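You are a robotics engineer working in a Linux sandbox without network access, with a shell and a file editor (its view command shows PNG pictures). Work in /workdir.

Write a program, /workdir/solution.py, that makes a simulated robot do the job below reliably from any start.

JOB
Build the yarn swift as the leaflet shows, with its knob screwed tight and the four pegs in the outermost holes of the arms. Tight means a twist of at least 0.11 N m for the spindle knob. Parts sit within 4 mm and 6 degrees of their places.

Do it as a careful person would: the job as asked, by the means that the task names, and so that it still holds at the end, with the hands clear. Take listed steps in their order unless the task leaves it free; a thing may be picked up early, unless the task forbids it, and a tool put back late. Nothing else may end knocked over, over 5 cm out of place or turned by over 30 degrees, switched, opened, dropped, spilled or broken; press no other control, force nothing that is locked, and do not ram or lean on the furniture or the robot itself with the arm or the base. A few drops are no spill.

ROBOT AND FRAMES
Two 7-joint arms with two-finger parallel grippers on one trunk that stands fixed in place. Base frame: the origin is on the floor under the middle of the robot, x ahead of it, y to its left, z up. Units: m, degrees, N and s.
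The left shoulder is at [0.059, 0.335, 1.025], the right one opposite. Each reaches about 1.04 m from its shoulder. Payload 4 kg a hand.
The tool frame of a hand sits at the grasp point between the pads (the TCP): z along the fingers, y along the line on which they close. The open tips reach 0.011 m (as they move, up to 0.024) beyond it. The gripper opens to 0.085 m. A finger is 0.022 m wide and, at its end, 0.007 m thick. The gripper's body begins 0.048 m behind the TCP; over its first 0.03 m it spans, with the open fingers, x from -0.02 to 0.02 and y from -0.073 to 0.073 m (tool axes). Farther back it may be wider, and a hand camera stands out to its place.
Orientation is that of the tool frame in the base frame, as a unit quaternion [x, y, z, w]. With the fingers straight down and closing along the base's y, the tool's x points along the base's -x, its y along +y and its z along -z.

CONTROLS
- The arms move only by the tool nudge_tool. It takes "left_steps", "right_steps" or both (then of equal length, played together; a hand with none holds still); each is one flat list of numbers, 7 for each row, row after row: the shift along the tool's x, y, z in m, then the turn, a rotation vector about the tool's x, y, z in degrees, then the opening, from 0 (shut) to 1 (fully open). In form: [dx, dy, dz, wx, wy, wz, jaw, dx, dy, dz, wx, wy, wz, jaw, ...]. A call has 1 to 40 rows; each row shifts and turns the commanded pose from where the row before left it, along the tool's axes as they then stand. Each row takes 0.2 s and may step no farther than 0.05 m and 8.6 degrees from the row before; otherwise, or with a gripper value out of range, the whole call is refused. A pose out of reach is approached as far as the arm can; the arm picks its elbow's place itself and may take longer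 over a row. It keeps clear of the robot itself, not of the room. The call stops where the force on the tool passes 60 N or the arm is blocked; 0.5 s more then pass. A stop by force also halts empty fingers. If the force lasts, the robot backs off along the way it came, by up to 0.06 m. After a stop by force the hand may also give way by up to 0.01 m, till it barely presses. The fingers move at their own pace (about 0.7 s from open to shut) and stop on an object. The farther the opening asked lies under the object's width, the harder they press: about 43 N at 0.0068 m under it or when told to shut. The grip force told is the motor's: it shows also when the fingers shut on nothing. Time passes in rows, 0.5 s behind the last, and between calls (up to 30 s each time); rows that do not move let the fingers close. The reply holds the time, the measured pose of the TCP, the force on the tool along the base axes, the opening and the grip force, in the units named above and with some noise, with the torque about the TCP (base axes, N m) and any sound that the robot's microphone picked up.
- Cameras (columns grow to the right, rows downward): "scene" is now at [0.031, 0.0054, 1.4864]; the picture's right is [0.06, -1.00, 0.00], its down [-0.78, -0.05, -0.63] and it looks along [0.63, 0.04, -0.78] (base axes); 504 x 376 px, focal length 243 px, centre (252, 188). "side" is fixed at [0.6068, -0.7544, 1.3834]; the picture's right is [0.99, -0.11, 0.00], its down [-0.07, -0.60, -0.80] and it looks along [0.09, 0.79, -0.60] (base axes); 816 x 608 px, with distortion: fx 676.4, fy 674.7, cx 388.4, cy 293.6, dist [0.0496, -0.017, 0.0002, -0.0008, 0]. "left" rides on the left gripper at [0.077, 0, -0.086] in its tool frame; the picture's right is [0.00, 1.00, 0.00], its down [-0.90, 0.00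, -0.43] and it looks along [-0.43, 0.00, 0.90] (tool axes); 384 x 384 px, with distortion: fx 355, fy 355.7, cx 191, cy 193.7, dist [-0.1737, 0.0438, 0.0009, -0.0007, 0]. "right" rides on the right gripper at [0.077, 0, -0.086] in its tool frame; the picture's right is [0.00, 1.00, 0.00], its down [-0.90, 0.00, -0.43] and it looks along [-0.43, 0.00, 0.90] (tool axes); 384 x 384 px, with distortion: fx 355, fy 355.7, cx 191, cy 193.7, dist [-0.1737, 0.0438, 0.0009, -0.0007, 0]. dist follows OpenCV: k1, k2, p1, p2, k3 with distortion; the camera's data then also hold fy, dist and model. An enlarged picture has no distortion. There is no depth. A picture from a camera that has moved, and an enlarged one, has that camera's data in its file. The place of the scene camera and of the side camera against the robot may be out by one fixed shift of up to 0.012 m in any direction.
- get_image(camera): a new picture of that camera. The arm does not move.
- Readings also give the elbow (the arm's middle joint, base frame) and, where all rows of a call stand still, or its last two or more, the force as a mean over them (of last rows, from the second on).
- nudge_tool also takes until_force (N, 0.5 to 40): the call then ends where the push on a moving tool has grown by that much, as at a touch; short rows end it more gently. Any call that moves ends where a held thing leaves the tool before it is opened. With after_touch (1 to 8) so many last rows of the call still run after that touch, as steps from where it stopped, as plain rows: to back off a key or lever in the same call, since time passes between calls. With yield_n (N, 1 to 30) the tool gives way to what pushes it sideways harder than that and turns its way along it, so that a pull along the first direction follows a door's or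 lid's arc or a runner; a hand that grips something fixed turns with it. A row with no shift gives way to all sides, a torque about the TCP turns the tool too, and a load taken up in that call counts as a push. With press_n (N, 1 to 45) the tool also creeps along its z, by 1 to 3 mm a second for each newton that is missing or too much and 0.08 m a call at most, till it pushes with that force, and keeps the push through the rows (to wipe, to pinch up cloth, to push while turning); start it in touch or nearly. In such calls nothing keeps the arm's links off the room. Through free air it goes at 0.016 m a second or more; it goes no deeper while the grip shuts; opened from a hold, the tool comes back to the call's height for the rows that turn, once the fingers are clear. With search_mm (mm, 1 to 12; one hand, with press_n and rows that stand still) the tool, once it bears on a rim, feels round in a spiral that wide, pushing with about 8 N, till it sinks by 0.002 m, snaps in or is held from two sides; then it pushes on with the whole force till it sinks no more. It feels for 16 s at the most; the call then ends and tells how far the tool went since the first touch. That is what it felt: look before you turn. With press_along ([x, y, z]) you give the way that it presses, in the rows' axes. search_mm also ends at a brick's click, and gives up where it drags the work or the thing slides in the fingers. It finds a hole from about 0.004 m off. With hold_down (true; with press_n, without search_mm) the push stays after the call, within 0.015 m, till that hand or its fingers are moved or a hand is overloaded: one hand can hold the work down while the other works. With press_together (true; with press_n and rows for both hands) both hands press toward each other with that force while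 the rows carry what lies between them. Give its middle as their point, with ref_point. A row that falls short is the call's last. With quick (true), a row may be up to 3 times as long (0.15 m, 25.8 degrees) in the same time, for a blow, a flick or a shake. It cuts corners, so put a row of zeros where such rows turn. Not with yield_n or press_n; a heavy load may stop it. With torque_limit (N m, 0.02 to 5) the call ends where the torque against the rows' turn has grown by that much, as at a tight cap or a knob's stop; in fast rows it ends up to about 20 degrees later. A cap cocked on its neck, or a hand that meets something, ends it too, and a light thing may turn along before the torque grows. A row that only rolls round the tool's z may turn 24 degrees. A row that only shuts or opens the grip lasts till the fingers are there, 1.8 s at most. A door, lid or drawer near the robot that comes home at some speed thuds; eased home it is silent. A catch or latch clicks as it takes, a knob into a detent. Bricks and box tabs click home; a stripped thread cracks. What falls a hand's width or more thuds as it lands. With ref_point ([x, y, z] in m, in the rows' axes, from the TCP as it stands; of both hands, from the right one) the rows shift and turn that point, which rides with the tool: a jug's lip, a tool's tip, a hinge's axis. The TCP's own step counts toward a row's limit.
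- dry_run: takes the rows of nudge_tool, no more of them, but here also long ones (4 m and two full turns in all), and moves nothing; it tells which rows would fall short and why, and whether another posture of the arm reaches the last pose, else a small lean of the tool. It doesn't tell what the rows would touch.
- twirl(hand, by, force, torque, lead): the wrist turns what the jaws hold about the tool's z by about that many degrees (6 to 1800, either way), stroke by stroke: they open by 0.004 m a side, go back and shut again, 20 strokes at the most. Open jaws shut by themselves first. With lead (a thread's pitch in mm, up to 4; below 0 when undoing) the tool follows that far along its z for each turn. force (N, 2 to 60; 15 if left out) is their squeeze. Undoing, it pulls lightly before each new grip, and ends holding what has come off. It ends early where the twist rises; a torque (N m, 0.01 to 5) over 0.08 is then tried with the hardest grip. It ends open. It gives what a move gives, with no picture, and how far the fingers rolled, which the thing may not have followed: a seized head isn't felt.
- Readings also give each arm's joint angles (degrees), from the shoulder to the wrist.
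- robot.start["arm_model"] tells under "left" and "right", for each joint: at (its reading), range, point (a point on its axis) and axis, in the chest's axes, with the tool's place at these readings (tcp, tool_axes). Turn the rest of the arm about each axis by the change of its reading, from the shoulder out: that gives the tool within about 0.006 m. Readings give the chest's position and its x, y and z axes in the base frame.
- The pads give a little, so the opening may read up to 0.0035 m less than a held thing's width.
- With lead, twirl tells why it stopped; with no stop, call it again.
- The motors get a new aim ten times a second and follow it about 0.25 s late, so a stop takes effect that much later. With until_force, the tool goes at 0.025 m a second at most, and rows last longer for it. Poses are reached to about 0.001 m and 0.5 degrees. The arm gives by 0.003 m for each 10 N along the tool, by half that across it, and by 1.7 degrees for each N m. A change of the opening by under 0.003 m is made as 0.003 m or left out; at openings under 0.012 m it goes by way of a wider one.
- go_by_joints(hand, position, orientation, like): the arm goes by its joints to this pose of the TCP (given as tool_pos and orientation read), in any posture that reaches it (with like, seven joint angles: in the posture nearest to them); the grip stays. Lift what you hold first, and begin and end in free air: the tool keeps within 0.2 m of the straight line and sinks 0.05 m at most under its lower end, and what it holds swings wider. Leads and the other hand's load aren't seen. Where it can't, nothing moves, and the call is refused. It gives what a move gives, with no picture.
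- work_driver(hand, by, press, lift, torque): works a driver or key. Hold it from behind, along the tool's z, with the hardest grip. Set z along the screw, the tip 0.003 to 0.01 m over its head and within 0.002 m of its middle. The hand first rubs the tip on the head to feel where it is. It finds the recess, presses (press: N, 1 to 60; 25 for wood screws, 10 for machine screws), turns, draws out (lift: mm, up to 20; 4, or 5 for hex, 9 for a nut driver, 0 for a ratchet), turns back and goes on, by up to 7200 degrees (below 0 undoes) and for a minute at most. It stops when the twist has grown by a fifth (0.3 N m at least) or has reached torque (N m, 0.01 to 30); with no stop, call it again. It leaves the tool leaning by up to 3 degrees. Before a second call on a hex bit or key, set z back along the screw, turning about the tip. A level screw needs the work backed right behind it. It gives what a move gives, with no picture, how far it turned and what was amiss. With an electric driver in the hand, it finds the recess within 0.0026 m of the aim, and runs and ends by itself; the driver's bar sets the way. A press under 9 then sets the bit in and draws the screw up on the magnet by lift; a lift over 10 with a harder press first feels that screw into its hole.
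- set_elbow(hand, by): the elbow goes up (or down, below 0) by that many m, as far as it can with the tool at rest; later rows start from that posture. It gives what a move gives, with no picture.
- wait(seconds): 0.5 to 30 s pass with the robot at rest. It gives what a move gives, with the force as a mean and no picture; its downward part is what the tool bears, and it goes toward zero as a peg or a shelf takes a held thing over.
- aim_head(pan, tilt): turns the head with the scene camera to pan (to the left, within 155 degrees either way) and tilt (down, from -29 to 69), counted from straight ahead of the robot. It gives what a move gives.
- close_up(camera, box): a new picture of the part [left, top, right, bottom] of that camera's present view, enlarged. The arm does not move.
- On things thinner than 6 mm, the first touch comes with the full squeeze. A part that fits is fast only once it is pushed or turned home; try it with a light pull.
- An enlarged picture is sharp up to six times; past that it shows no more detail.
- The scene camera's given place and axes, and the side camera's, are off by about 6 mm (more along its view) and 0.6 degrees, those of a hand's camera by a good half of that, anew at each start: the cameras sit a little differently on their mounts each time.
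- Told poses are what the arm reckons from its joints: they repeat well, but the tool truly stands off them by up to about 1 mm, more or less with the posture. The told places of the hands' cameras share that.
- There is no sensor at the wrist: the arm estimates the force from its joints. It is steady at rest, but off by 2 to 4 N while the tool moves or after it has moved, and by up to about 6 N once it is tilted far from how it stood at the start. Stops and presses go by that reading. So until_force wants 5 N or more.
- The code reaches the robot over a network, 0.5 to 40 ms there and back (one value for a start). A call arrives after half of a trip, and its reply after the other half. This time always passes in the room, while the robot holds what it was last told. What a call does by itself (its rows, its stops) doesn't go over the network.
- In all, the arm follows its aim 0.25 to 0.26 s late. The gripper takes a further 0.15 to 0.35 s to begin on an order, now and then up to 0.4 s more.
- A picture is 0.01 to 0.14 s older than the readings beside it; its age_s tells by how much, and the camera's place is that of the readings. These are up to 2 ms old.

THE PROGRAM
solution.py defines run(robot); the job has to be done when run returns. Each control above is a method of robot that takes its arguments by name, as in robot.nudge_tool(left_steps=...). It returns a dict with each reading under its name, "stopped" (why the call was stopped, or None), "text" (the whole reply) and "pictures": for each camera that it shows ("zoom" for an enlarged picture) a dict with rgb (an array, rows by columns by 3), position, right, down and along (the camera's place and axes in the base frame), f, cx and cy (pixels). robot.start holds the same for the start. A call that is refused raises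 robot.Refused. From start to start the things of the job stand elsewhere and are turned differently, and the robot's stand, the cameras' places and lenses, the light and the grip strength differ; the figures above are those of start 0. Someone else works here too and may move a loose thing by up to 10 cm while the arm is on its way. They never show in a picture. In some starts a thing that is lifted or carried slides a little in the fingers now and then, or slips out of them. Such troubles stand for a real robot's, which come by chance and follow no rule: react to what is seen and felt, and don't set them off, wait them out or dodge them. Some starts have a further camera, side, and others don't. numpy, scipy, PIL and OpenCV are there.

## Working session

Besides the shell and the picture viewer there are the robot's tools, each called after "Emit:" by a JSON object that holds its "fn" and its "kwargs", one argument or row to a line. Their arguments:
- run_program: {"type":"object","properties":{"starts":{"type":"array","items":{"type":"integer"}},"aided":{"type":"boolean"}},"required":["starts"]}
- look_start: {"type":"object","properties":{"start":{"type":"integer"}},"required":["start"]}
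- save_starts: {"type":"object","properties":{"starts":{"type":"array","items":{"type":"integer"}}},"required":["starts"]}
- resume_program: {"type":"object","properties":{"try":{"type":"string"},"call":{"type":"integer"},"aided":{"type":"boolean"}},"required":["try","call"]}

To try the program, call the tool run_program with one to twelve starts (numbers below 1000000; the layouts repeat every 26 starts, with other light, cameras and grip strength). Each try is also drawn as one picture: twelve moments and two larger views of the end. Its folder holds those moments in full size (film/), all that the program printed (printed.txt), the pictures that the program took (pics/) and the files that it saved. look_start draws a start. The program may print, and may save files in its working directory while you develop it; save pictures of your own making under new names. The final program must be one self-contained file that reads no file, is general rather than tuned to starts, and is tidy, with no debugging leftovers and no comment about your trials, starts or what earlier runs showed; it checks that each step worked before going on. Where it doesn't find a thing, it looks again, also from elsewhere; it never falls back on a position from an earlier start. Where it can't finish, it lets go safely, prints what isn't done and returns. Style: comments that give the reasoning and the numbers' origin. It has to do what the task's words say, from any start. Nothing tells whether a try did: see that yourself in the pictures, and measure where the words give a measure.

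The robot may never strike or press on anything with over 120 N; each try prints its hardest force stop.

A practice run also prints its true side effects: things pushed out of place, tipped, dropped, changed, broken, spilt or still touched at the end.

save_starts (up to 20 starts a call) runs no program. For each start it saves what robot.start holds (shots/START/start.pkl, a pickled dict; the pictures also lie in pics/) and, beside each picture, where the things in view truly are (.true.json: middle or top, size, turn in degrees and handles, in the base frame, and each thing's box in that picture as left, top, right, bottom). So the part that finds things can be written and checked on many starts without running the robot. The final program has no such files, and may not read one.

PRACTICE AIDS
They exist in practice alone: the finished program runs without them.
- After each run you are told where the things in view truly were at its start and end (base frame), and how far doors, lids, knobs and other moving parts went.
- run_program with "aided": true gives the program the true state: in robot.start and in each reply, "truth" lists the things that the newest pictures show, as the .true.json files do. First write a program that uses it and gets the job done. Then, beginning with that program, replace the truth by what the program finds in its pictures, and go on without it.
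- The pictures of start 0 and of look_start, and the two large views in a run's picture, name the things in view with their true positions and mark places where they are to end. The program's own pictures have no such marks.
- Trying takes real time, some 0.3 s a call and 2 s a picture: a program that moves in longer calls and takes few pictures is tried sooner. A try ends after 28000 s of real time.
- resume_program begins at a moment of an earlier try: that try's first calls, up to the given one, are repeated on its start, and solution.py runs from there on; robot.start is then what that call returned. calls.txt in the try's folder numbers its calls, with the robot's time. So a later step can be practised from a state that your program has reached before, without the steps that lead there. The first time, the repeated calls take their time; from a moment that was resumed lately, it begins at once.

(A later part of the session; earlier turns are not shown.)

Emit:
{"fn": "run_program", "kwargs": {
  "starts": [109,110,111,112,113,114,115,116,117,118,119,120]
}}

```text
start 109: the program ran to its end; ended at 1258 s after 808 calls; force stops 0; side effects: none; picture: runs/072_start109/film.png
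truly, at the start (base frame, m): spindle foot middle [0.687, 0.002, 0.789], turned 155.0 degrees; cross foot middle [0.695, 0.218, 0.758], turned 2.0 degrees; spindle spacer middle [0.542, -0.243, 0.755], turned 178.0 degrees; nylon washer middle [0.735, -0.335, 0.757], turned -90.0 degrees; nylon washer middle [0.795, -0.335, 0.757], turned -90.0 degrees; swift arm middle [0.693, 0.286, 0.755], turned 2.0 degrees; swift arm middle [0.691, 0.352, 0.755], turned 2.0 degrees; yarn peg middle [0.615, -0.255, 0.792], turned -90.0 degrees; yarn peg middle [0.672, -0.255, 0.792], turned -90.0 degrees; yarn peg middle [0.729, -0.255, 0.792], turned -90.0 degrees; yarn peg middle [0.786, -0.255, 0.792], turned -90.0 degrees; spindle knob middle [0.543, -0.338, 0.751], turned -88.0 degrees
truly, at the end (base frame, m): spindle foot middle [0.636, -0.029, 0.789], turned -90.0 degrees; cross foot middle [0.636, -0.029, 0.752], turned 0.0 degrees; spindle spacer middle [0.636, -0.029, 0.779], turned -168.0 degrees; nylon washer middle [0.636, -0.029, 0.797], turned -78.0 degrees; nylon washer middle [0.637, -0.03, 0.821], turned -109.0 degrees; swift arm middle [0.637, -0.03, 0.809], turned -48.0 degrees; swift arm middle [0.637, -0.029, 0.809], turned 43.0 degrees; yarn peg middle [0.525, -0.136, 0.849], turned -30.0 degrees; yarn peg middle [0.534, 0.086, 0.848], turned 132.0 degrees; yarn peg middle [0.75, 0.077, 0.847], turned 42.0 degrees; yarn peg middle [0.741, -0.145, 0.848], turned -45.0 degrees; spindle knob middle [0.636, -0.029, 0.836], turned -88.0 degrees; arm board middle [0.693, 0.286, 0.743], turned -88.0 degrees; peg board middle [0.7, -0.295, 0.751], turned -90.0 degrees
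The swift is built.

start 110: the program ran to its end; ended at 1300 s after 847 calls; force stops 0; side effects: none; picture: runs/072_start110/film.png
truly, at the start (base frame, m): spindle foot middle [0.697, -0.005, 0.789], turned 125.0 degrees; cross foot middle [0.698, 0.275, 0.758], turned -5.0 degrees; spindle spacer middle [0.541, -0.204, 0.755], turned -95.0 degrees; nylon washer middle [0.735, -0.285, 0.757], turned -90.0 degrees; nylon washer middle [0.795, -0.285, 0.757], turned -90.0 degrees; swift arm middle [0.703, 0.343, 0.755], turned -5.0 degrees; swift arm middle [0.708, 0.409, 0.755], turned -5.0 degrees; yarn peg middle [0.615, -0.205, 0.792], turned -90.0 degrees; yarn peg middle [0.672, -0.205, 0.792], turned -90.0 degrees; yarn peg middle [0.729, -0.205, 0.792], turned -90.0 degrees; yarn peg middle [0.786, -0.205, 0.792], turned -90.0 degrees; spindle knob middle [0.611, -0.262, 0.757], turned -15.0 degrees; arm board middle [0.703, 0.343, 0.743], turned -95.0 degrees; peg board middle [0.7, -0.245, 0.751], turned -90.0 degrees
truly, at the end (base frame, m): spindle foot middle [0.634, -0.011, 0.789], turned 91.0 degrees; cross foot middle [0.634, -0.011, 0.752], turned -1.0 degrees; spindle spacer middle [0.634, -0.011, 0.779], turned -76.0 degrees; nylon washer middle [0.634, -0.011, 0.797], turned -76.0 degrees; nylon washer middle [0.634, -0.011, 0.821], turned -107.0 degrees; swift arm middle [0.634, -0.012, 0.809], turned -47.0 degrees; swift arm middle [0.634, -0.012, 0.809], turned 44.0 degrees; yarn peg middle [0.522, -0.121, 0.847], turned -30.0 degrees; yarn peg middle [0.529, 0.102, 0.848], turned 122.0 degrees; yarn peg middle [0.745, 0.096, 0.848], turned 43.0 degrees; yarn peg middle [0.739, -0.126, 0.848], turned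 -45.0 degrees; spindle knob middle [0.634, -0.011, 0.836], turned -44.0 degrees; arm board middle [0.703, 0.343, 0.743], turned -95.0 degrees; peg board middle [0.7, -0.245, 0.751], turned -90.0 degrees
spacer: it is no longer where it was
The swift is built.

start 111: the program ran to its end; ended at 1277 s after 815 calls; force stops 0; side effects: none; picture: runs/072_start111/film.png
truly, at the start (base frame, m): spindle foot middle [0.729, -0.096, 0.789], turned -88.0 degrees; cross foot middle [0.692, 0.185, 0.758], turned 1.0 degrees; spindle spacer middle [0.583, -0.37, 0.761], turned -23.0 degrees; nylon washer middle [0.735, -0.385, 0.757], turned -90.0 degrees; nylon washer middle [0.795, -0.385, 0.757], turned -90.0 degrees; swift arm middle [0.691, 0.253, 0.755], turned 1.0 degrees; swift arm middle [0.69, 0.319, 0.755], turned 1.0 degrees; yarn peg middle [0.615, -0.305, 0.792], turned -90.0 degrees; yarn peg middle [0.672, -0.305, 0.792], turned -90.0 degrees; yarn peg middle [0.729, -0.305, 0.792], turned -90.0 degrees; yarn peg middle [0.786, -0.305, 0.792], turned -90.0 degrees; spindle knob middle [0.672, -0.385, 0.757], turned 0.0 degrees; peg board middle [0.7, -0.345, 0.751], turned -90.0 degrees; arm board middle [0.691, 0.253, 0.743], turned -89.0 degrees
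truly, at the end (base frame, m): spindle foot middle [0.636, -0.03, 0.789], turned -91.0 degrees; cross foot middle [0.636, -0.031, 0.752], turned -1.0 degrees; spindle spacer middle [0.635, -0.03, 0.779], turned -12.0 degrees; nylon washer middle [0.635, -0.03, 0.797], turned -72.0 degrees; nylon washer middle [0.636, -0.03, 0.821], turned -104.0 degrees; swift arm middle [0.635, -0.03, 0.809], turned -47.0 degrees; swift arm middle [0.635, -0.031, 0.809], turned 43.0 degrees; yarn peg middle [0.521, -0.137, 0.848], turned -31.0 degrees; yarn peg middle [0.53, 0.084, 0.848], turned 134.0 degrees; yarn peg middle [0.749, 0.074, 0.848], turned 42.0 degrees; yarn peg middle [0.74, -0.144, 0.848], turned -45.0 degrees; spindle knob middle [0.636, -0.03, 0.836], turned -29.0 degrees; peg board middle [0.7, -0.345, 0.751], turned -90.0 degrees; arm board middle [0.691, 0.253, 0.743], turned -89.0 degrees
The swift is built.

start 112: the program ran to its end; ended at 1248 s after 809 calls; force stops 0; side effects: none; picture: runs/072_start112/film.png
truly, at the start (base frame, m): spindle foot middle [0.704, 0.082, 0.789], turned 177.0 degrees; cross foot middle [0.709, 0.222, 0.758], turned 1.0 degrees; spindle spacer middle [0.587, -0.299, 0.761], turned -101.0 degrees; nylon washer middle [0.735, -0.335, 0.757], turned -90.0 degrees; nylon washer middle [0.795, -0.335, 0.757], turned -90.0 degrees; swift arm middle [0.708, 0.29, 0.755], turned 1.0 degrees; swift arm middle [0.707, 0.356, 0.755], turned 1.0 degrees; yarn peg middle [0.615, -0.255, 0.792], turned -90.0 degrees; yarn peg middle [0.672, -0.255, 0.792], turned -90.0 degrees; yarn peg middle [0.729, -0.255, 0.792], turned -90.0 degrees; yarn peg middle [0.786, -0.255, 0.792], turned -90.0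 degrees; spindle knob middle [0.532, -0.288, 0.751], turned 30.0 degrees; arm board middle [0.708, 0.29, 0.743], turned -89.0 degrees
truly, at the end (base frame, m): spindle foot middle [0.633, -0.027, 0.789], turned -90.0 degrees; cross foot middle [0.634, -0.028, 0.752], turned 0.0 degrees; spindle spacer middle [0.633, -0.028, 0.779], turned -132.0 degrees; nylon washer middle [0.633, -0.028, 0.797], turned -102.0 degrees; nylon washer middle [0.633, -0.028, 0.821], turned -107.0 degrees; swift arm middle [0.633, -0.028, 0.809], turned -47.0 degrees; swift arm middle [0.633, -0.028, 0.809], turned 44.0 degrees; yarn peg middle [0.523, -0.138, 0.848], turned -31.0 degrees; yarn peg middle [0.527, 0.085, 0.848], turned 135.0 degrees; yarn peg middle [0.744, 0.08, 0.848], turned 24.0 degrees; yarn peg middle [0.739, -0.141, 0.848], turned -45.0 degrees; spindle knob middle [0.633, -0.027, 0.836], turned 30.0 degrees; peg board middle [0.7, -0.295, 0.751], turned -90.0 degrees; arm board middle [0.708, 0.29, 0.743], turned -89.0 degrees
The swift is built.

start 113: the program ran to its end; ended at 1314 s after 864 calls; force stops 0; side effects: none; picture: runs/072_start113/film.png
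truly, at the start (base frame, m): spindle foot middle [0.687, -0.038, 0.789], turned 176.0 degrees; cross foot middle [0.706, 0.176, 0.758], turned 2.0 degrees; spindle spacer middle [0.568, -0.356, 0.76], turned 148.0 degrees; nylon washer middle [0.735, -0.385, 0.757], turned -90.0 degrees; nylon washer middle [0.795, -0.385, 0.757], turned -90.0 degrees; swift arm middle [0.704, 0.244, 0.755], turned 2.0 degrees; swift arm middle [0.702, 0.31, 0.755], turned 2.0 degrees; yarn peg middle [0.615, -0.305, 0.792], turned -90.0 degrees; yarn peg middle [0.672, -0.305, 0.792], turned -90.0 degrees; yarn peg middle [0.729, -0.305, 0.792], turned -90.0 degrees; yarn peg middle [0.786, -0.305, 0.792], turned -90.0 degrees; spindle knob middle [0.672, -0.385, 0.757], turned 0.0 degrees; arm board middle [0.704, 0.244, 0.743], turned -88.0 degrees; peg board middle [0.7, -0.345, 0.751], turned -90.0 degrees
truly, at the end (base frame, m): spindle foot middle [0.635, -0.032, 0.789], turned -92.0 degrees; cross foot middle [0.634, -0.032, 0.752], turned -2.0 degrees; spindle spacer middle [0.634, -0.031, 0.779], turned 152.0 degrees; nylon washer middle [0.634, -0.031, 0.797], turned -88.0 degrees; nylon washer middle [0.635, -0.032, 0.821], turned -116.0 degrees; swift arm middle [0.635, -0.031, 0.809], turned -49.0 degrees; swift arm middle [0.635, -0.031, 0.809], turned 42.0 degrees; yarn peg middle [0.52, -0.136, 0.849], turned -30.0 degrees; yarn peg middle [0.534, 0.086, 0.848], turned 134.0 degrees; yarn peg middle [0.75, 0.073, 0.847], turned 44.0 degrees; yarn peg middle [0.737, -0.148, 0.848], turned -45.0 degrees; spindle knob middle [0.635, -0.032, 0.836], turned -17.0 degrees; peg board middle [0.7, -0.345, 0.751], turned -90.0 degrees; arm board middle [0.704,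 0.244, 0.743], turned -88.0 degrees
cross foot: it is no longer where it was
The swift is built.

start 114: the program ran to its end; ended at 1253 s after 803 calls; force stops 0; side effects: none; picture: runs/072_start114/film.png
truly, at the start (base frame, m): spindle foot middle [0.679, 0.067, 0.789], turned 0.0 degrees; cross foot middle [0.664, 0.211, 0.758], turned -12.0 degrees; spindle spacer middle [0.54, -0.274, 0.758], turned -89.0 degrees; nylon washer middle [0.715, -0.343, 0.757], turned -90.0 degrees; nylon washer middle [0.775, -0.343, 0.757], turned -90.0 degrees; swift arm middle [0.692, 0.286, 0.755], turned -6.0 degrees; swift arm middle [0.699, 0.352, 0.755], turned -6.0 degrees; yarn peg middle [0.595, -0.262, 0.792], turned -90.0 degrees; yarn peg middle [0.652, -0.263, 0.792], turned -90.0 degrees; yarn peg middle [0.709, -0.263, 0.792], turned -90.0 degrees; yarn peg middle [0.766, -0.263, 0.792], turned -90.0 degrees; spindle knob middle [0.656, -0.321, 0.757], turned -87.0 degrees; arm board middle [0.692, 0.286, 0.743], turned -96.0 degrees; peg board middle [0.68, -0.303, 0.751], turned -90.0 degrees
truly, at the end (base frame, m): spindle foot middle [0.635, -0.032, 0.789], turned 89.0 degrees; cross foot middle [0.635, -0.033, 0.752], turned 0.0 degrees; spindle spacer middle [0.635, -0.033, 0.779], turned -75.0 degrees; nylon washer middle [0.635, -0.033, 0.797], turned -75.0 degrees; nylon washer middle [0.634, -0.032, 0.821], turned -122.0 degrees; swift arm middle [0.634, -0.032, 0.809], turned -47.0 degrees; swift arm middle [0.634, -0.032, 0.809], turned 45.0 degrees; yarn peg middle [0.523, -0.141, 0.847], turned -30.0 degrees; yarn peg middle [0.528, 0.08, 0.848], turned 135.0 degrees; yarn peg middle [0.744, 0.076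, 0.849], turned 44.0 degrees; yarn peg middle [0.74, -0.145, 0.848], turned -45.0 degrees; spindle knob middle [0.635, -0.032, 0.836], turned -147.0 degrees; peg board middle [0.68, -0.303, 0.751], turned -90.0 degrees; arm board middle [0.692, 0.286, 0.743], turned -96.0 degrees
The swift is built.

start 115: the program ran to its end; ended at 1526 s after 1007 calls; force stops 0; side effects: none; picture: runs/072_start115/film.png
truly, at the start (base frame, m): spindle foot middle [0.68, 0.098, 0.789], turned -37.0 degrees; cross foot middle [0.751, 0.317, 0.758], turned 172.0 degrees; spindle spacer middle [0.61, -0.235, 0.761], turned -90.0 degrees; nylon washer middle [0.735, -0.235, 0.757], turned -90.0 degrees; nylon washer middle [0.795, -0.235, 0.757], turned -90.0 degrees; swift arm middle [0.686, 0.398, 0.755], turned 0.0 degrees; swift arm middle [0.705, 0.466, 0.755], turned 0.0 degrees; yarn peg middle [0.615, -0.155, 0.792], turned -90.0 degrees; yarn peg middle [0.672, -0.155, 0.792], turned -90.0 degrees; yarn peg middle [0.729, -0.155, 0.792], turned -90.0 degrees; yarn peg middle [0.786, -0.155, 0.792], turned -90.0 degrees; spindle knob middle [0.672, -0.235, 0.757], turned 0.0 degrees; arm board middle [0.705, 0.4, 0.743], turned -90.0 degrees
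truly, at the end (base frame, m): spindle foot middle [0.627, 0.043, 0.789], turned -86.0 degrees; cross foot middle [0.626, 0.043, 0.752], turned 4.0 degrees; spindle spacer middle [0.627, 0.043, 0.779], turned -91.0 degrees; nylon washer middle [0.627, 0.043, 0.797], turned -110.0 degrees; nylon washer middle [0.795, -0.235, 0.757], turned -90.0 degrees; swift arm middle [0.618, 0.048, 0.843], turned -42.0 degrees; swift arm middle [0.705, 0.466, 0.755], turned 0.0 degrees; yarn peg middle [0.615, -0.155, 0.792], turned -90.0 degrees; yarn peg middle [0.672, -0.155, 0.792], turned -90.0 degrees; yarn peg middle [0.729, -0.155, 0.792], turned -90.0 degrees; yarn peg middle [0.786, -0.155, 0.792], turned -90.0 degrees; spindle knob middle [0.672, -0.235, 0.757], turned 0.0 degrees; arm board middle [0.705, 0.4, 0.743], turned -90.0 degrees; peg board middle [0.7, -0.195, 0.751], turned -90.0 degrees
cross foot: it does not go down to its seat
cross foot: the swift is no longer where it was
cross foot: the swift is no longer where it was
arm: it does not go down to its seat
arm: the left hand fell short of its aim
arm: the left hand fell short of its aim
arm: the left hand fell short of its aim
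arm: the left hand fell short of its aim
arm: the left hand fell short of its aim
arm: it is nowhere to be seen
arm: it is nowhere to be seen
arm: it is nowhere to be seen
arm: it is nowhere to be seen
Gave up at: arm. Not built in: 2 x arm, 1 x washer, 1 x knob, 4 x peg.

start 116: the program ran to its end; ended at 1308 s after 849 calls; force stops 0; side effects: none; picture: runs/072_start116/film.png
truly, at the start (base frame, m): spindle foot middle [0.705, -0.149, 0.789], turned -137.0 degrees; cross foot middle [0.706, 0.182, 0.758], turned 2.0 degrees; spindle spacer middle [0.61, -0.385, 0.761], turned -90.0 degrees; nylon washer middle [0.735, -0.385, 0.757], turned -90.0 degrees; nylon washer middle [0.795, -0.385, 0.757], turned -90.0 degrees; swift arm middle [0.704, 0.25, 0.755], turned 2.0 degrees; swift arm middle [0.701, 0.315, 0.755], turned 2.0 degrees; yarn peg middle [0.615, -0.305, 0.792], turned -90.0 degrees; yarn peg middle [0.672, -0.305, 0.792], turned -90.0 degrees; yarn peg middle [0.729, -0.305, 0.792], turned -90.0 degrees; yarn peg middle [0.786, -0.305, 0.792], turned -90.0 degrees; spindle knob middle [0.535, -0.323, 0.751], turned -56.0 degrees; arm board middle [0.704, 0.25, 0.743], turned -88.0 degrees; peg board middle [0.7, -0.345, 0.751], turned -90.0 degrees
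truly, at the end (base frame, m): spindle foot middle [0.635, -0.031, 0.789], turned -89.0 degrees; cross foot middle [0.635, -0.031, 0.752], turned 0.0 degrees; spindle spacer middle [0.634, -0.031, 0.779], turned -80.0 degrees; nylon washer middle [0.634, -0.031, 0.797], turned -80.0 degrees; nylon washer middle [0.635, -0.031, 0.821], turned -113.0 degrees; swift arm middle [0.636, -0.031, 0.809], turned -47.0 degrees; swift arm middle [0.636, -0.031, 0.809], turned 44.0 degrees; yarn peg middle [0.525, -0.14, 0.848], turned -30.0 degrees; yarn peg middle [0.53, 0.083, 0.848], turned 134.0 degrees; yarn peg middle [0.747, 0.077, 0.847], turned 44.0 degrees; yarn peg middle [0.741, -0.144, 0.848], turned -51.0 degrees; spindle knob middle [0.635, -0.031, 0.836], turned -54.0 degrees; peg board middle [0.7, -0.345, 0.751], turned -90.0 degrees; arm board middle [0.704, 0.25, 0.743], turned -88.0 degrees
The swift is built.

start 117: the program ran to its end; ended at 4820 s after 3366 calls; force stops 0; side effects: ys peg2 on the floor; picture: runs/072_start117/film.png
truly, at the start (base frame, m): spindle foot middle [0.698, -0.164, 0.789], turned 172.0 degrees; cross foot middle [0.713, 0.178, 0.758], turned 172.0 degrees; spindle spacer middle [0.536, -0.341, 0.755], turned 61.0 degrees; nylon washer middle [0.735, -0.385, 0.757], turned -90.0 degrees; nylon washer middle [0.795, -0.385, 0.757], turned -90.0 degrees; swift arm middle [0.686, 0.25, 0.755], turned 0.0 degrees; swift arm middle [0.687, 0.316, 0.755], turned 0.0 degrees; yarn peg middle [0.615, -0.305, 0.792], turned -90.0 degrees; yarn peg middle [0.672, -0.305, 0.792], turned -90.0 degrees; yarn peg middle [0.729, -0.305, 0.792], turned -90.0 degrees; yarn peg middle [0.786, -0.305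, 0.792], turned -90.0 degrees; spindle knob middle [0.667, -0.346, 0.757], turned -92.0 degrees; peg board middle [0.7, -0.345, 0.751], turned -90.0 degrees; arm board middle [0.686, 0.25, 0.743], turned -90.0 degrees
truly, at the end (base frame, m): spindle foot middle [0.588, -0.059, 0.789], turned -84.0 degrees; cross foot middle [0.588, -0.059, 0.752], turned -174.0 degrees; spindle spacer middle [0.588, -0.06, 0.779], turned 80.0 degrees; nylon washer middle [0.588, -0.06, 0.797], turned -70.0 degrees; nylon washer middle [0.588, -0.059, 0.821], turned -23.0 degrees; swift arm middle [0.587, -0.059, 0.809], turned 52.0 degrees; swift arm middle [0.587, -0.059, 0.808], turned 140.0 degrees; yarn peg middle [0.491, -0.181, 0.847], turned 41.0 degrees; yarn peg middle [-0.817, 0.044, 0.008], turned -178.0 degrees; yarn peg middle [0.684, 0.063, 0.848], turned 7.0 degrees; yarn peg middle [0.468, 0.04, 0.846], turned -163.0 degrees; spindle knob middle [0.588, -0.059, 0.836], turned -161.0 degrees; peg board middle [0.7, -0.346, 0.751], turned -90.0 degrees; arm board middle [0.686, 0.25, 0.743], turned -90.0 degrees
spacer: it is no longer where it was
peg: it slipped out of the fingers
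peg: the fingers met something on their way down
peg: the fingers had no room to grip it
peg: the fingers had no room to grip it
peg: the fingers had no room to grip it
peg: the fingers cannot get hold of it
peg: the fingers had no room to grip it
peg: the fingers had no room to grip it
peg: it does not go into its hole
peg: the fingers had no room to grip it
peg: the fingers had no room to grip it
peg: the fingers had no room to grip it
peg: the fingers cannot get hold of it
peg: the fingers had no room to grip it
peg: the fingers had no room to grip it
peg: the fingers had no room to grip it
peg: the fingers cannot get hold of it
peg: the fingers had no room to grip it
peg: the fingers had no room to grip it
peg: the fingers had no room to grip it
peg: the fingers cannot get hold of it
peg: the fingers had no room to grip it
peg: the fingers had no room to grip it
peg: it is nowhere to be seen
peg: it is nowhere to be seen
peg: it is nowhere to be seen
peg: it is nowhere to be seen
Gave up at: peg. Not built in: 1 x peg.

start 118: the program ran to its end; ended at 1247 s after 813 calls; force stops 0; side effects: none; picture: runs/072_start118/film.png
truly, at the start (base frame, m): spindle foot middle [0.726, 0.078, 0.789], turned -160.0 degrees; cross foot middle [0.7, 0.328, 0.758], turned 0.0 degrees; spindle spacer middle [0.549, -0.235, 0.755], turned -74.0 degrees; nylon washer middle [0.735, -0.235, 0.757], turned -90.0 degrees; nylon washer middle [0.795, -0.235, 0.757], turned -90.0 degrees; swift arm middle [0.7, 0.396, 0.755], turned 0.0 degrees; swift arm middle [0.7, 0.462, 0.755], turned 0.0 degrees; yarn peg middle [0.615, -0.155, 0.792], turned -90.0 degrees; yarn peg middle [0.672, -0.155, 0.792], turned -90.0 degrees; yarn peg middle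 [0.729, -0.155, 0.792], turned -90.0 degrees; yarn peg middle [0.786, -0.155, 0.792], turned -90.0 degrees; spindle knob middle [0.544, -0.162, 0.751], turned -113.0 degrees; arm board middle [0.7, 0.396, 0.743], turned -90.0 degrees
truly, at the end (base frame, m): spindle foot middle [0.631, 0.039, 0.789], turned -90.0 degrees; cross foot middle [0.631, 0.039, 0.752], turned -1.0 degrees; spindle spacer middle [0.631, 0.039, 0.779], turned -76.0 degrees; nylon washer middle [0.631, 0.038, 0.797], turned -104.0 degrees; nylon washer middle [0.631, 0.038, 0.821], turned -108.0 degrees; swift arm middle [0.631, 0.038, 0.809], turned -47.0 degrees; swift arm middle [0.631, 0.038, 0.809], turned 44.0 degrees; yarn peg middle [0.521, -0.07, 0.849], turned -76.0 degrees; yarn peg middle [0.526, 0.151, 0.848], turned 135.0 degrees; yarn peg middle [0.743, 0.147, 0.847], turned 43.0 degrees; yarn peg middle [0.737, -0.075, 0.848], turned -45.0 degrees; spindle knob middle [0.631, 0.039, 0.836], turned -125.0 degrees; arm board middle [0.7, 0.396, 0.743], turned -90.0 degrees; peg board middle [0.7, -0.195, 0.751], turned -90.0 degrees
The swift is built.

start 119: the program ran to its end; ended at 1314 s after 840 calls; force stops 0; side effects: none; picture: runs/072_start119/film.png
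truly, at the start (base frame, m): spindle foot middle [0.712, -0.017, 0.789], turned 84.0 degrees; cross foot middle [0.687, 0.229, 0.758], turned -3.0 degrees; spindle spacer middle [0.535, -0.253, 0.755], turned -82.0 degrees; nylon washer middle [0.735, -0.335, 0.757], turned -90.0 degrees; nylon washer middle [0.795, -0.335, 0.757], turned -90.0 degrees; swift arm middle [0.748, 0.301, 0.755], turned 176.0 degrees; swift arm middle [0.694, 0.363, 0.755], turned -3.0 degrees; yarn peg middle [0.615, -0.255, 0.792], turned -90.0 degrees; yarn peg middle [0.672, -0.255, 0.792], turned -90.0 degrees; yarn peg middle [0.729, -0.255, 0.792], turned -90.0 degrees; yarn peg middle [0.786, -0.255, 0.792], turned -90.0 degrees; spindle knob middle [0.583, -0.327, 0.757], turned 95.0 degrees; peg board middle [0.7, -0.295, 0.751], turned -90.0 degrees; arm board middle [0.69, 0.297, 0.743], turned -93.0 degrees
truly, at the end (base frame, m): spindle foot middle [0.631, -0.029, 0.789], turned 91.0 degrees; cross foot middle [0.631, -0.029, 0.752], turned 0.0 degrees; spindle spacer middle [0.632, -0.029, 0.779], turned -77.0 degrees; nylon washer middle [0.632, -0.029, 0.797], turned -77.0 degrees; nylon washer middle [0.632, -0.029, 0.821], turned -109.0 degrees; swift arm middle [0.632, -0.028, 0.809], turned 134.0 degrees; swift arm middle [0.632, -0.028, 0.809], turned 45.0 degrees; yarn peg middle [0.522, -0.138, 0.848], turned -30.0 degrees; yarn peg middle [0.524, 0.084, 0.848], turned 134.0 degrees; yarn peg middle [0.741, 0.082, 0.848], turned 42.0 degrees; yarn peg middle [0.739, -0.14, 0.848], turned -45.0 degrees; spindle knob middle [0.631, -0.029, 0.836], turned 98.0 degrees; arm board middle [0.69, 0.297, 0.743], turned -93.0 degrees; peg board middle [0.7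, -0.295, 0.751], turned -90.0 degrees
spindle foot: it slipped out of the fingers
The swift is built.

start 120: the program ran to its end; ended at 1306 s after 850 calls; force stops 0; side effects: none; picture: runs/072_start120/film.png
truly, at the start (base frame, m): spindle foot middle [0.686, -0.066, 0.789], turned -117.0 degrees; cross foot middle [0.698, 0.229, 0.758], turned 0.0 degrees; spindle spacer middle [0.539, -0.265, 0.755], turned 80.0 degrees; nylon washer middle [0.735, -0.335, 0.757], turned -90.0 degrees; nylon washer middle [0.795, -0.335, 0.757], turned -90.0 degrees; swift arm middle [0.698, 0.297, 0.755], turned 0.0 degrees; swift arm middle [0.697, 0.363, 0.755], turned 0.0 degrees; yarn peg middle [0.615, -0.255, 0.792], turned -90.0 degrees; yarn peg middle [0.672, -0.255, 0.792], turned -90.0 degrees; yarn peg middle [0.729, -0.255, 0.792], turned -90.0 degrees; yarn peg middle [0.786, -0.255, 0.792], turned -90.0 degrees; spindle knob middle [0.544, -0.331, 0.751], turned 8.0 degrees; arm board middle [0.698, 0.297, 0.743], turned -90.0 degrees; peg board middle [0.7, -0.295, 0.751], turned -90.0 degrees
truly, at the end (base frame, m): spindle foot middle [0.635, -0.03, 0.789], turned -89.0 degrees; cross foot middle [0.635, -0.03, 0.752], turned 0.0 degrees; spindle spacer middle [0.635, -0.03, 0.779], turned 76.0 degrees; nylon washer middle [0.635, -0.03, 0.797], turned -104.0 degrees; nylon washer middle [0.634, -0.029, 0.821], turned -107.0 degrees; swift arm middle [0.633, -0.03, 0.809], turned -46.0 degrees; swift arm middle [0.633, -0.03, 0.809], turned 46.0 degrees; yarn peg middle [0.525, -0.141, 0.847], turned -30.0 degrees; yarn peg middle [0.525, 0.082, 0.848], turned 135.0 degrees; yarn peg middle [0.741, 0.081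, 0.849], turned 44.0 degrees; yarn peg middle [0.742, -0.14, 0.848], turned -56.0 degrees; spindle knob middle [0.634, -0.03, 0.836], turned 9.0 degrees; arm board middle [0.698, 0.297, 0.743], turned -90.0 degrees; peg board middle [0.7, -0.295, 0.751], turned -90.0 degrees
cross foot: it slipped out of the fingers
The swift is built.
```

```bash
cd /workdir; cp -r src dev/src_v13; cat runs/072_start115/printed.txt | head -30; wc -l runs/072_start115/calls.txt; ls runs/072_start115/pics | wc -l; df -h /workdir | tail -1; nproc
```

```text
cross foot: it does not go down to its seat
cross foot: the swift is no longer where it was
cross foot: the swift is no longer where it was
arm: it does not go down to its seat
arm: the left hand fell short of its aim
arm: the left hand fell short of its aim
arm: the left hand fell short of its aim
arm: the left hand fell short of its aim
arm: the left hand fell short of its aim
arm: it is nowhere to be seen
arm: it is nowhere to be seen
arm: it is nowhere to be seen
arm: it is nowhere to be seen
Gave up at: arm. Not built in: 2 x arm, 1 x washer, 1 x knob, 4 x peg.
1007 runs/072_start115/calls.txt
514
/dev/vda        252G  4.1G   78G   5% /
2
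```

View /workdir/runs/072_start115/film.png

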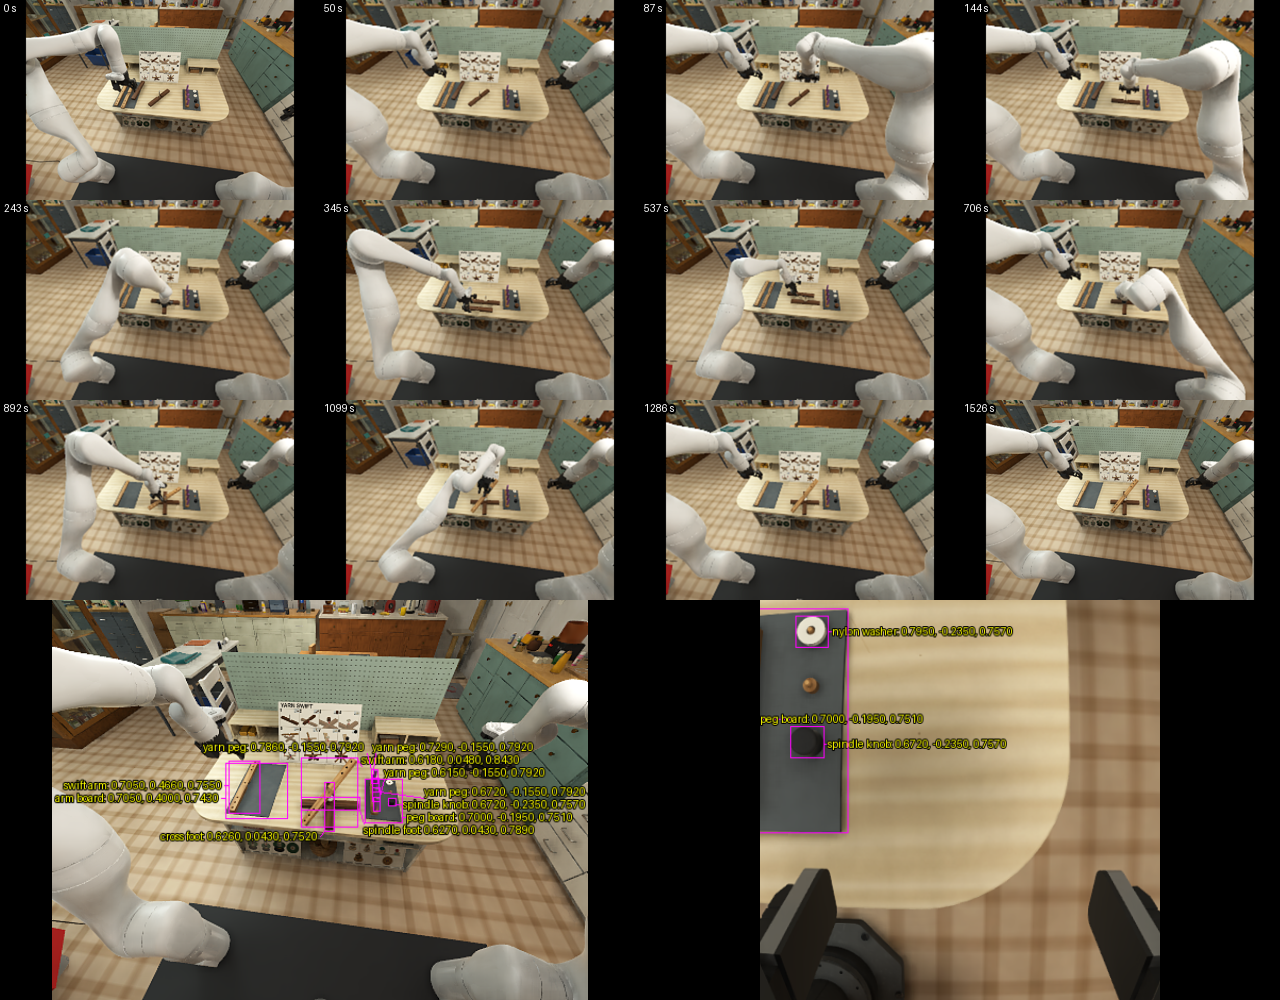

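```bash
cd /workdir; cat src/f_builder.py
```

```text
# --------------------------------------------------------------------------------- building

# What goes on the spindle, as the leaflet shows it: the kind, whether its notch looks down, its turn
# against the spindle foot, and the height of its middle over the foot's middle. The knob's is that
# at which its thread begins to take.
STACK = [(CROSS, True, 90, 0.0), (SPACER, False, 0, 0.027), (WASHER, False, 0, 0.045),
         (ARM, False, 45, 0.057), (ARM, True, 135, 0.057), (WASHER, False, 0, 0.069),
         (KNOB, False, 0, 0.092)]
KNOB_HOME = 0.084    # the knob's height once it bears on the washer
TWIST = 0.16    # N m: well over the 0.11 asked for, and well under the 0.3 that turns the feet on the table
OUTERMOST = 0.155    # from an arm's middle to its last hole
# Where to aim, round the measured place, till a part goes in. Its chamfers guide it from 1.2 mm off.
AIMS = sorted(lattice([-0.003, -0.003, 0], [0.003, 0.003, 0], 0.0015), key=norm)[:13]


class Builder(Handler):
    """Puts the parts together."""

    def sight_target(self, hand, seat, target, point):
        """Holds the part level over its seat, and measures the target (the spindle's tip, or an arm by
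        the hole at the given point) from two sides. Returns the target and the views of the hold."""
        kind = hand.held.kind
        tool = approach(hand, Pose([*seat.p[:2], point[2] + kind.half[2] + kind.tenon + 0.018], seat.R))
        side = unit(tool.R[:, 1] * (X + Y))
        # A bar hides the target unless it is held aside, a turned part unless it is drawn back.
        back, aside = (0, 0.036) if isinstance(kind, Bar) else (0.035, 0.022)
        views, holds = [], []
        for way in (1, -1):
            self.travel(hand, tool.shifted(way * aside * side - back * unit(tool.R[:, 2] * (X + Y))))
            views.append(hand.look(point, 0.012 if target.kind is Tip else 0.035))
            holds.append(hand.check_hold(*holds))
        found = fit_part(views, target, [0.003, 0.003, 0.001], [0.05, 0.5, 1], target.pose.R, point)
        if found.trust < 0.55:    # a brush of the fingers spins the arms by a few degrees
            found = fit_part(views, target, [0.004, 0.008, 0.001], [0.05, 0.5, 3], target.pose.R, point)
        if found.trust < 0.55:
            raise Trouble('the swift is no longer where it was')
        return found, holds

    def line_up(self, hand, seat, mouth):
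        """Holds the part level, its nose 4 mm over the point mouth. Returns the hand's pose with the nose
        at that point. Under a notch, the hole starts halfway up."""
        held = hand.held
        nose = 0 * Z if seat.R[2, 2] < 0 else -(held.kind.half[2] + held.kind.tenon) * Z
        if isinstance(held.kind, Bar):
            axes = approach(hand, seat).R
        else:
            axes = between((hand.pose * held.pose).R[:, 2], Z) @ hand.pose.R
        over = (0.004 + held.kind.half[2] * (seat.R[2, 2] < 0)) * Z
        hand.move(Pose(mouth + over - axes @ held.pose.outer(nose), axes))
        aim = Pose(mouth - hand.pose.R @ held.pose.outer(nose), hand.aim.R)    # as the hand has truly turned
        hand.move(aim.shifted(over))
        return aim

    def thread(self, hand, seat, tip):
        """Lowers the held part over the spindle's tip by 7 mm."""
        for offset in AIMS:
            aim = self.line_up(hand, seat, tip + offset)
            level = (aim * hand.held.pose).p[2]
            hand.feel(aim.shifted(-0.007 * Z), step=0.002)
            hand.check_hold(insist=False)
            if (hand.pose * hand.held.pose).p[2] < level - 0.003:
                return
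            hand.back_out()
        raise Trouble('it does not go over the spindle')

    def sink(self, hand, height):
        """Lowers the held part till its middle is at the given height, and lets go. Half laps have only
        0.3 mm of play, less than the arm's steps: they catch at the corners and again halfway down."""
        def left():
            return (hand.pose * hand.held.pose).p[2] - height

        hand.feel(Pose([*hand.aim.p[:2], hand.pose.p[2] - left()], hand.aim.R), step=0.003)
        for _ in range(5):
            hand.check_hold(insist=False)    # on its seat, a part hardly stands out from its like
            if left() < 0.0025:
                hand.let_go(hand.held.girth)
                return
            hand.search()
        hand.back_out()
        raise Trouble('it does not go down to its seat')

    def plug(self, hand, arm, mouth):
        """Lowers the held peg into an arm's hole, and lets go.

        Under a peg that misses, the arm rocks by up to 4 degrees with no force to speak of, and throws out
        its other pegs if it then snaps back. So the camera watches the arm while the peg goes down in stages.
        A peg that falls even the last 5 mm can bounce out, and one that is wedged aslant springs out: it is
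        let go only once its shoulder bears and it stands straight.
        """
        def watch(earlier):
            for points in ([mouth, (mouth + arm.pose.p) / 2], None):
                found = fit_part([hand.look(points, 0.025)], earlier, [0.0007, 0.0007, 0.0003],
                                 [0.05, 2, 0.7], earlier.pose.R)
                if found.trust > 0.5:
                    break
            return found

        def give(depth):
            """How far the hole gives way as the peg goes to a depth, to about 0.4 mm; infinite if unknown."""
            if hand.feel(aim.shifted(-depth * Z), step=0.002) and (now := watch(rest)).trust > 0.5:
                return rest.pose.outer(hole)[2] - now.pose.outer(hole)[2]
            return np.inf

        hole = arm.pose.inner(mouth)
        for offset in AIMS:
            aim = self.line_up(hand, Pose(mouth), mouth + offset)
            if (rest := watch(arm)).trust < 0.5:
                raise Trouble('the arm is not where it was')
            if all(give(depth) < 0.0025 for depth in (0.003, 0.007, 0.011)):
                for beyond in (0.0015, 0.0035, 0.0055):
                    if (rocked := give(PEG.tenon + beyond)) > 0.001:
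                        break
                if 0.001 < rocked < np.inf:
                    hand.move(hand.aim.shifted((rocked - 0.0004) * Z), step=0.001)
                hand.check_hold(insist=False)
                if (peg := Part(PEG, hand.pose * hand.held.pose)).tilt > 2:
                    tenon = peg.pose.outer(-(PEG.half[2] + PEG.tenon / 2) * Z)
                    hand.move(hand.aim.turned(between(peg.pose.R[:, 2], Z), tenon), step=0.001)
                hand.let_go(PEG.width)
                return
            hand.back_out()
            hand.check_hold(insist=False)
        raise Trouble('it does not go into its hole')

    def inspect(self, part):
        """Measures a part of the swift from two sides, with the camera 0.19 m over the swift's top.
        It may have stuck further up or askew. A fit where the part's colour is missing gets no trust."""
        hand = self.hand_for(part.pose.p)
        top = max(other.points[:, 2].max() for other in [part] + self.table.built[:1])
        for lean in (25, 33, 41, 49):    # straight down if the hand reaches that far
            axes = tool_axes(0, lean)
            place = Pose([*part.pose.p[:2], top] - axes @ hand.mount.outer(0.19 * Z), axes)
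            if hand.strain(place.shifted(0.02 * X)) < np.inf:
                break
        views = []
        for way in (1, -1):
            self.travel(hand, place.shifted(way * 0.025 * Y))
            views.append(hand.look(part.points))
        found = refit(views, part)
        whole = hand.look()
        whole.white = hand.white
        if found.trust < 0.6:
            stuck = [refit(views, Part(part.kind, part.pose.shifted(0.012 * Z)), [0.003, 0.003, 0.01])]
            if isinstance(part.kind, Round):
                base = part.pose.outer(-part.kind.half[2] * Z)
                for way in spokes(8):
                    askew = Part(part.kind, part.pose.turned(turn(16 * way), base).shifted(0.005 * Z))
                    stuck.append(fit_part(views + [whole], askew, [0.003, 0.003, 0.004], 5, pivot=base))
            best = max(stuck, key=lambda other: other.trust)
            found = best if best.trust > found.trust + 0.15 else found
        found.trust *= whole.coloured(found) > 0.4
        return found

    def confirm(self, kind, seat):
        """Whether a part of this kind is on the seat. If it is there but not home, it counts as loose.

        A part that is level and at its height has to be on the spindle or in its hole, which fix its
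        place to a millimetre. If it is seen up to 10 mm aside, it is the swift that has slid or spun.
        """
        table, expected = self.table, Part(kind, seat)
        table.fixtures.append(expected)
        try:
            found = self.inspect(expected)
        finally:
            table.fixtures.remove(expected)
        if found.trust < 0.45:
            return False
        table.loose = [other for other in table.loose if norm((other.pose.p - found.pose.p)[:2]) > 0.02]
        off = found.pose.p - seat.p
        if norm(off[:2]) > 0.01 or abs(off[2]) > 0.004 or found.tilt > (12 if kind is WASHER else 6):
            table.loose.append(found.levelled())
            return False
        table.built.append(expected)
        if kind is PEG:
            table.spin_arms(seat.p, found.pose.p)
        else:
            angle = wrap(found.yaw - expected.yaw, 180) if isinstance(kind, Bar) else 0
            table.move_swift(off * (X + Y), angle, LOWER_ARM if kind is ARM else 0)
        return True

    def install(self, kind, seat, put, attempt):
        """Fetches a part, has put(hand) take it to the pose that seat() gives, and checks it there."""
        if attempt and self.confirm(kind, seat()):    # even a part that slipped out may have found its place
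            return
        stuck = [part for part in self.table.loose
                 if part.kind is kind and part.trust > 0.45 and norm(part.pose.p - seat().p) < STUCK]
        flipped = seat().R[2, 2] < 0
        part = stuck[0] if stuck else self.locate(kind, flipped, attempt // 2)
        if part.on_edge:
            self.lay_flat(part, flipped)
            raise Trouble('it stood on its narrow side')
        put(self.fetch(part, seat()))
        if not self.confirm(kind, seat()):
            raise Trouble('it is not on its seat')

    def follow_swift(self):
        """Finds the swift anew from above, in case it has been pushed or its arms have spun."""
        def merit(angle):
            """How well the colours bear out a spin. Of two that look alike, the smaller is the likelier."""
            spun = [Part(part.kind, part.pose.turned(turn(angle * Z), foot.pose.p))
                    for part in table.arms + table.pegs]
            return sum(map(view.coloured, spun)) - abs(angle) / 300

        table = self.table
        if not table.built:
            return
        foot = table.built[0]
        _, view = self.overlook(foot.pose.p)
        bars = patches(view, FOOT.colour, TABLE + np.array([0.25, 1]) * FOOT.height,
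                       FOOT.length, FOOT.width, range(0, 180, 2))
        for centre, yaw in sorted(bars, key=lambda bar: norm(bar[0] - foot.pose.p))[:1]:    # the nearest
            guess = Pose(centre + foot.pose.p[2] * Z, turn((foot.yaw + wrap(yaw - foot.yaw, 90)) * Z))
            if norm(guess.p - foot.pose.p) < 0.11:
                found = refit([view], Part(FOOT, guess), 0.005)
                table.move_swift((found.pose.p - foot.pose.p) * (X + Y), wrap(found.yaw - foot.yaw, 90))
        if arms := table.arms:
            table.move_swift(0 * Z, max(range(-180, 180, 3), key=merit), LOWER_ARM)
            table.move_swift(0 * Z, wrap(refit([view], arms[-1]).yaw - arms[-1].yaw, 90), LOWER_ARM)

    def set_foot(self, attempt):
        """Moves the spindle foot to where the whole swift has room, lying across the robot's front."""
        foot = self.locate(FOOT, False, attempt)
        bar = lattice([-0.135, -0.025, 0], [0.135, 0.025, 0], 0.01)
        spots = self.table.free_spots(np.vstack([bar, bar[:, [1, 0, 2]]]), SWEEP, but=[foot])
        if not len(spots):    # a sheen or a shadow may have misled, which lies elsewhere in another view
            self.map_table(0.04 * heading(100 * attempt))
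            raise Trouble('there is no room on the table')
        seat = Pose(spots[0] + FOOT.half[2] * Z, turn(90 * Z))
        self.put_down(self.fetch(foot, seat), seat)
        if not self.confirm(FOOT, seat):
            raise Trouble('it is not where it was put')

    def stack(self, kind, flipped, angle, height, attempt):
        """Puts one part on the spindle."""
        foot, last = self.table.built[0], self.table.built[-1]

        def seat():
            # A bar with its notch down has to lie square to the bar before it, however that one lies.
            yaw = last.yaw + 90 if flipped else foot.yaw + angle
            return Pose(foot.pose.p + height * Z, turn(yaw * Z) @ turn(180 * flipped * X))

        def put(hand):
            expected = foot.pose.p + SPINDLE * Z
            tip, views = self.sight_target(hand, seat(), Part(Tip, Pose(expected)), expected)
            self.table.move_swift((tip.pose.p - expected) * (X + Y))
            if flipped:
                self.table.move_swift(0 * Z, wrap(refit(views, last, 0.001).yaw - last.yaw, 180), -1)
            self.thread(hand, seat(), foot.pose.p + SPINDLE * Z)
            # The fingertips stand out 3 mm under a washer, so that slides the last of the way.
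            self.sink(hand, seat().p[2] + (0.004 if kind is WASHER else 0.0005))

        self.install(kind, seat, put, attempt)

    def tighten(self, _):
        """Turns the knob down its 1.25 mm thread, a good six turns, until it is tight."""
        foot, knob = self.table.built[0], self.table.built[TOP]
        knob.pose = Pose(self.inspect(knob).pose.p)
        if not (ready := self.straddle(knob, knob.pose, TWISTING_GRIPS)):
            self.slide_swift(self.table.better_site())
            raise Trouble('it was out of reach')
        hand = ready[0]
        hand.clamp(KNOB.width)
        for _ in range(5):
            hand.twirl(by=900, force=15, torque=TWIST, lead=1.25)
            if hand.stopped:
                break
        tight = 'torque asked for' in (hand.stopped or '')
        hand.let_go(KNOB.width)
        knob.pose = Pose(foot.pose.p + KNOB_HOME * Z)
        found = self.inspect(knob)
        if not tight or found.trust < 0.45 or abs(found.pose.p[2] - knob.pose.p[2]) > 0.003:
            raise Trouble('it is not yet tight')

    def square_arms(self):
        """Turns the arms back to where the leaflet shows them, halfway between the feet."""
        for _ in range(4):
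            self.follow_swift()
            if abs(self.table.skew) < 2.5:
                return
            self.turn_arms(-self.table.skew)
        raise Trouble('the arms are not halfway between the feet')

    def way_round(self, arm, end, keep_gaps=False):
        """How far the arms have to turn to bring a hole to the far corner on the side of the pegs' rack.
        There a peg is carried only a short way, and neither over the swift nor near the table's edge.

        If the gaps between the arms have to stay over a fallen peg, they turn by right angles only. The hole
        must not end up straight ahead then, where the fingers would hide its arm from the camera.
        """
        foot = self.table.built[0]
        side = 1 if any(rack.pose.p[1] > foot.pose.p[1] for rack in self.table.fixtures) else -1
        angle = wrap(foot.yaw, 90) + 45 * side - bearing(peg_seat(arm, end).p - foot.pose.p)
        angle = wrap(angle + 135 * side, 360) - 135 * side    # filled holes go off along the far side
        return 90 * round((angle + 25 * side) / 90) if keep_gaps else angle

    def set_peg(self, arm, end, attempt):
        """Puts a peg into the outermost hole at one end of an arm."""
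        def put(hand):
            mouth = peg_seat(arm, end).p - PEG.half[2] * Z
            found, _ = self.sight_target(hand, Pose(mouth), arm, mouth)
            hole = found.pose.outer(arm.pose.inner(mouth))
            self.table.spin_arms(mouth, hole)
            self.plug(hand, found, hole)

        for _ in range(4):
            if abs(angle := self.way_round(arm, end, keep_gaps=attempt > 0)) > 10:
                self.turn_arms(angle if abs(angle) < 100 else 90 * np.sign(angle))
                self.follow_swift()
        self.install(PEG, lambda: peg_seat(arm, end), put, attempt)

    def check_pegs(self):
        """Looks at every peg that has been put in: a jolt of the arms can throw them out again."""
        for peg in self.table.pegs:
            self.table.built.remove(peg)
            self.confirm(PEG, peg.pose)

    def empty_holes(self, _):
        """Squares the arms, and returns the holes that lack a peg."""
        self.square_arms()
        self.check_pegs()
        return [hole for hole in itertools.product(self.table.arms, (1, -1))
                if all(norm(peg.pose.p - peg_seat(*hole).p) > 0.02 for peg in self.table.pegs)]

    def persist(self, name, step):
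        """Tries a step till it works. After trouble, it first looks where that happened, and at the swift.
        Four searches of the whole table, with the arms turned in between, will have found all there is."""
        self.table.felt, searches = [], 0
        for attempt in range(20):
            try:
                if attempt:
                    spots = [hand.pose.p for hand in self.hands if hand.pose.p[2] < TABLE + 0.25]
                    self.free_hands()
                    self.survey(spots)
                    self.follow_swift()
                    self.check_pegs()
                return step(attempt)
            except Trouble as trouble:
                print(f'{name}: {trouble}')
                if (searches := searches + isinstance(trouble, Lost)) == 4:
                    break
        raise Trouble(name)

    def set_pegs(self):
        """Fills the holes as they come round. Any turn may jolt pegs out, so the first one is made before
        there are any; the last one then leaves the arms as the leaflet shows them."""
        for _ in range(4):
            if not (empty := self.persist('last look', self.empty_holes)):
                return
            while empty:
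                empty.sort(key=lambda hole: abs(self.way_round(*hole)))
                hole = empty.pop(1 if len(empty) == KIT[PEG] else 0)
                self.persist('peg', functools.partial(self.set_peg, *hole))
        raise Trouble('pegs')

    def build(self):
        self.persist('first look', lambda _: self.get_ready())
        self.persist(FOOT.name, self.set_foot)
        for layer in STACK:
            self.persist(layer[0].name, functools.partial(self.stack, *layer))
        self.persist('tightening', self.tighten)
        self.set_pegs()


def peg_seat(arm, end):
    """Where a peg belongs, with its y axis along the arm."""
    middle = arm.pose.outer(end * OUTERMOST * X) + (ARM.half[2] + PEG.half[2]) * Z
    return Pose(middle, turn((arm.yaw + 90) * Z))


def run(robot):
    builder = Builder(robot)
    try:
        builder.build()
        print('The swift is built.')
    except Trouble as step:
        missing = [f'{count} x {kind.name}' for kind in KIT if (count := builder.table.wanted(kind))]
        print(f'Gave up at: {step}. Not built in: {", ".join(missing) or "nothing"}.')
    for _ in range(3):
        try:
            builder.free_hands()
            builder.make_way()
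            return
        except Trouble as trouble:
            print(f'leaving: {trouble}')
```

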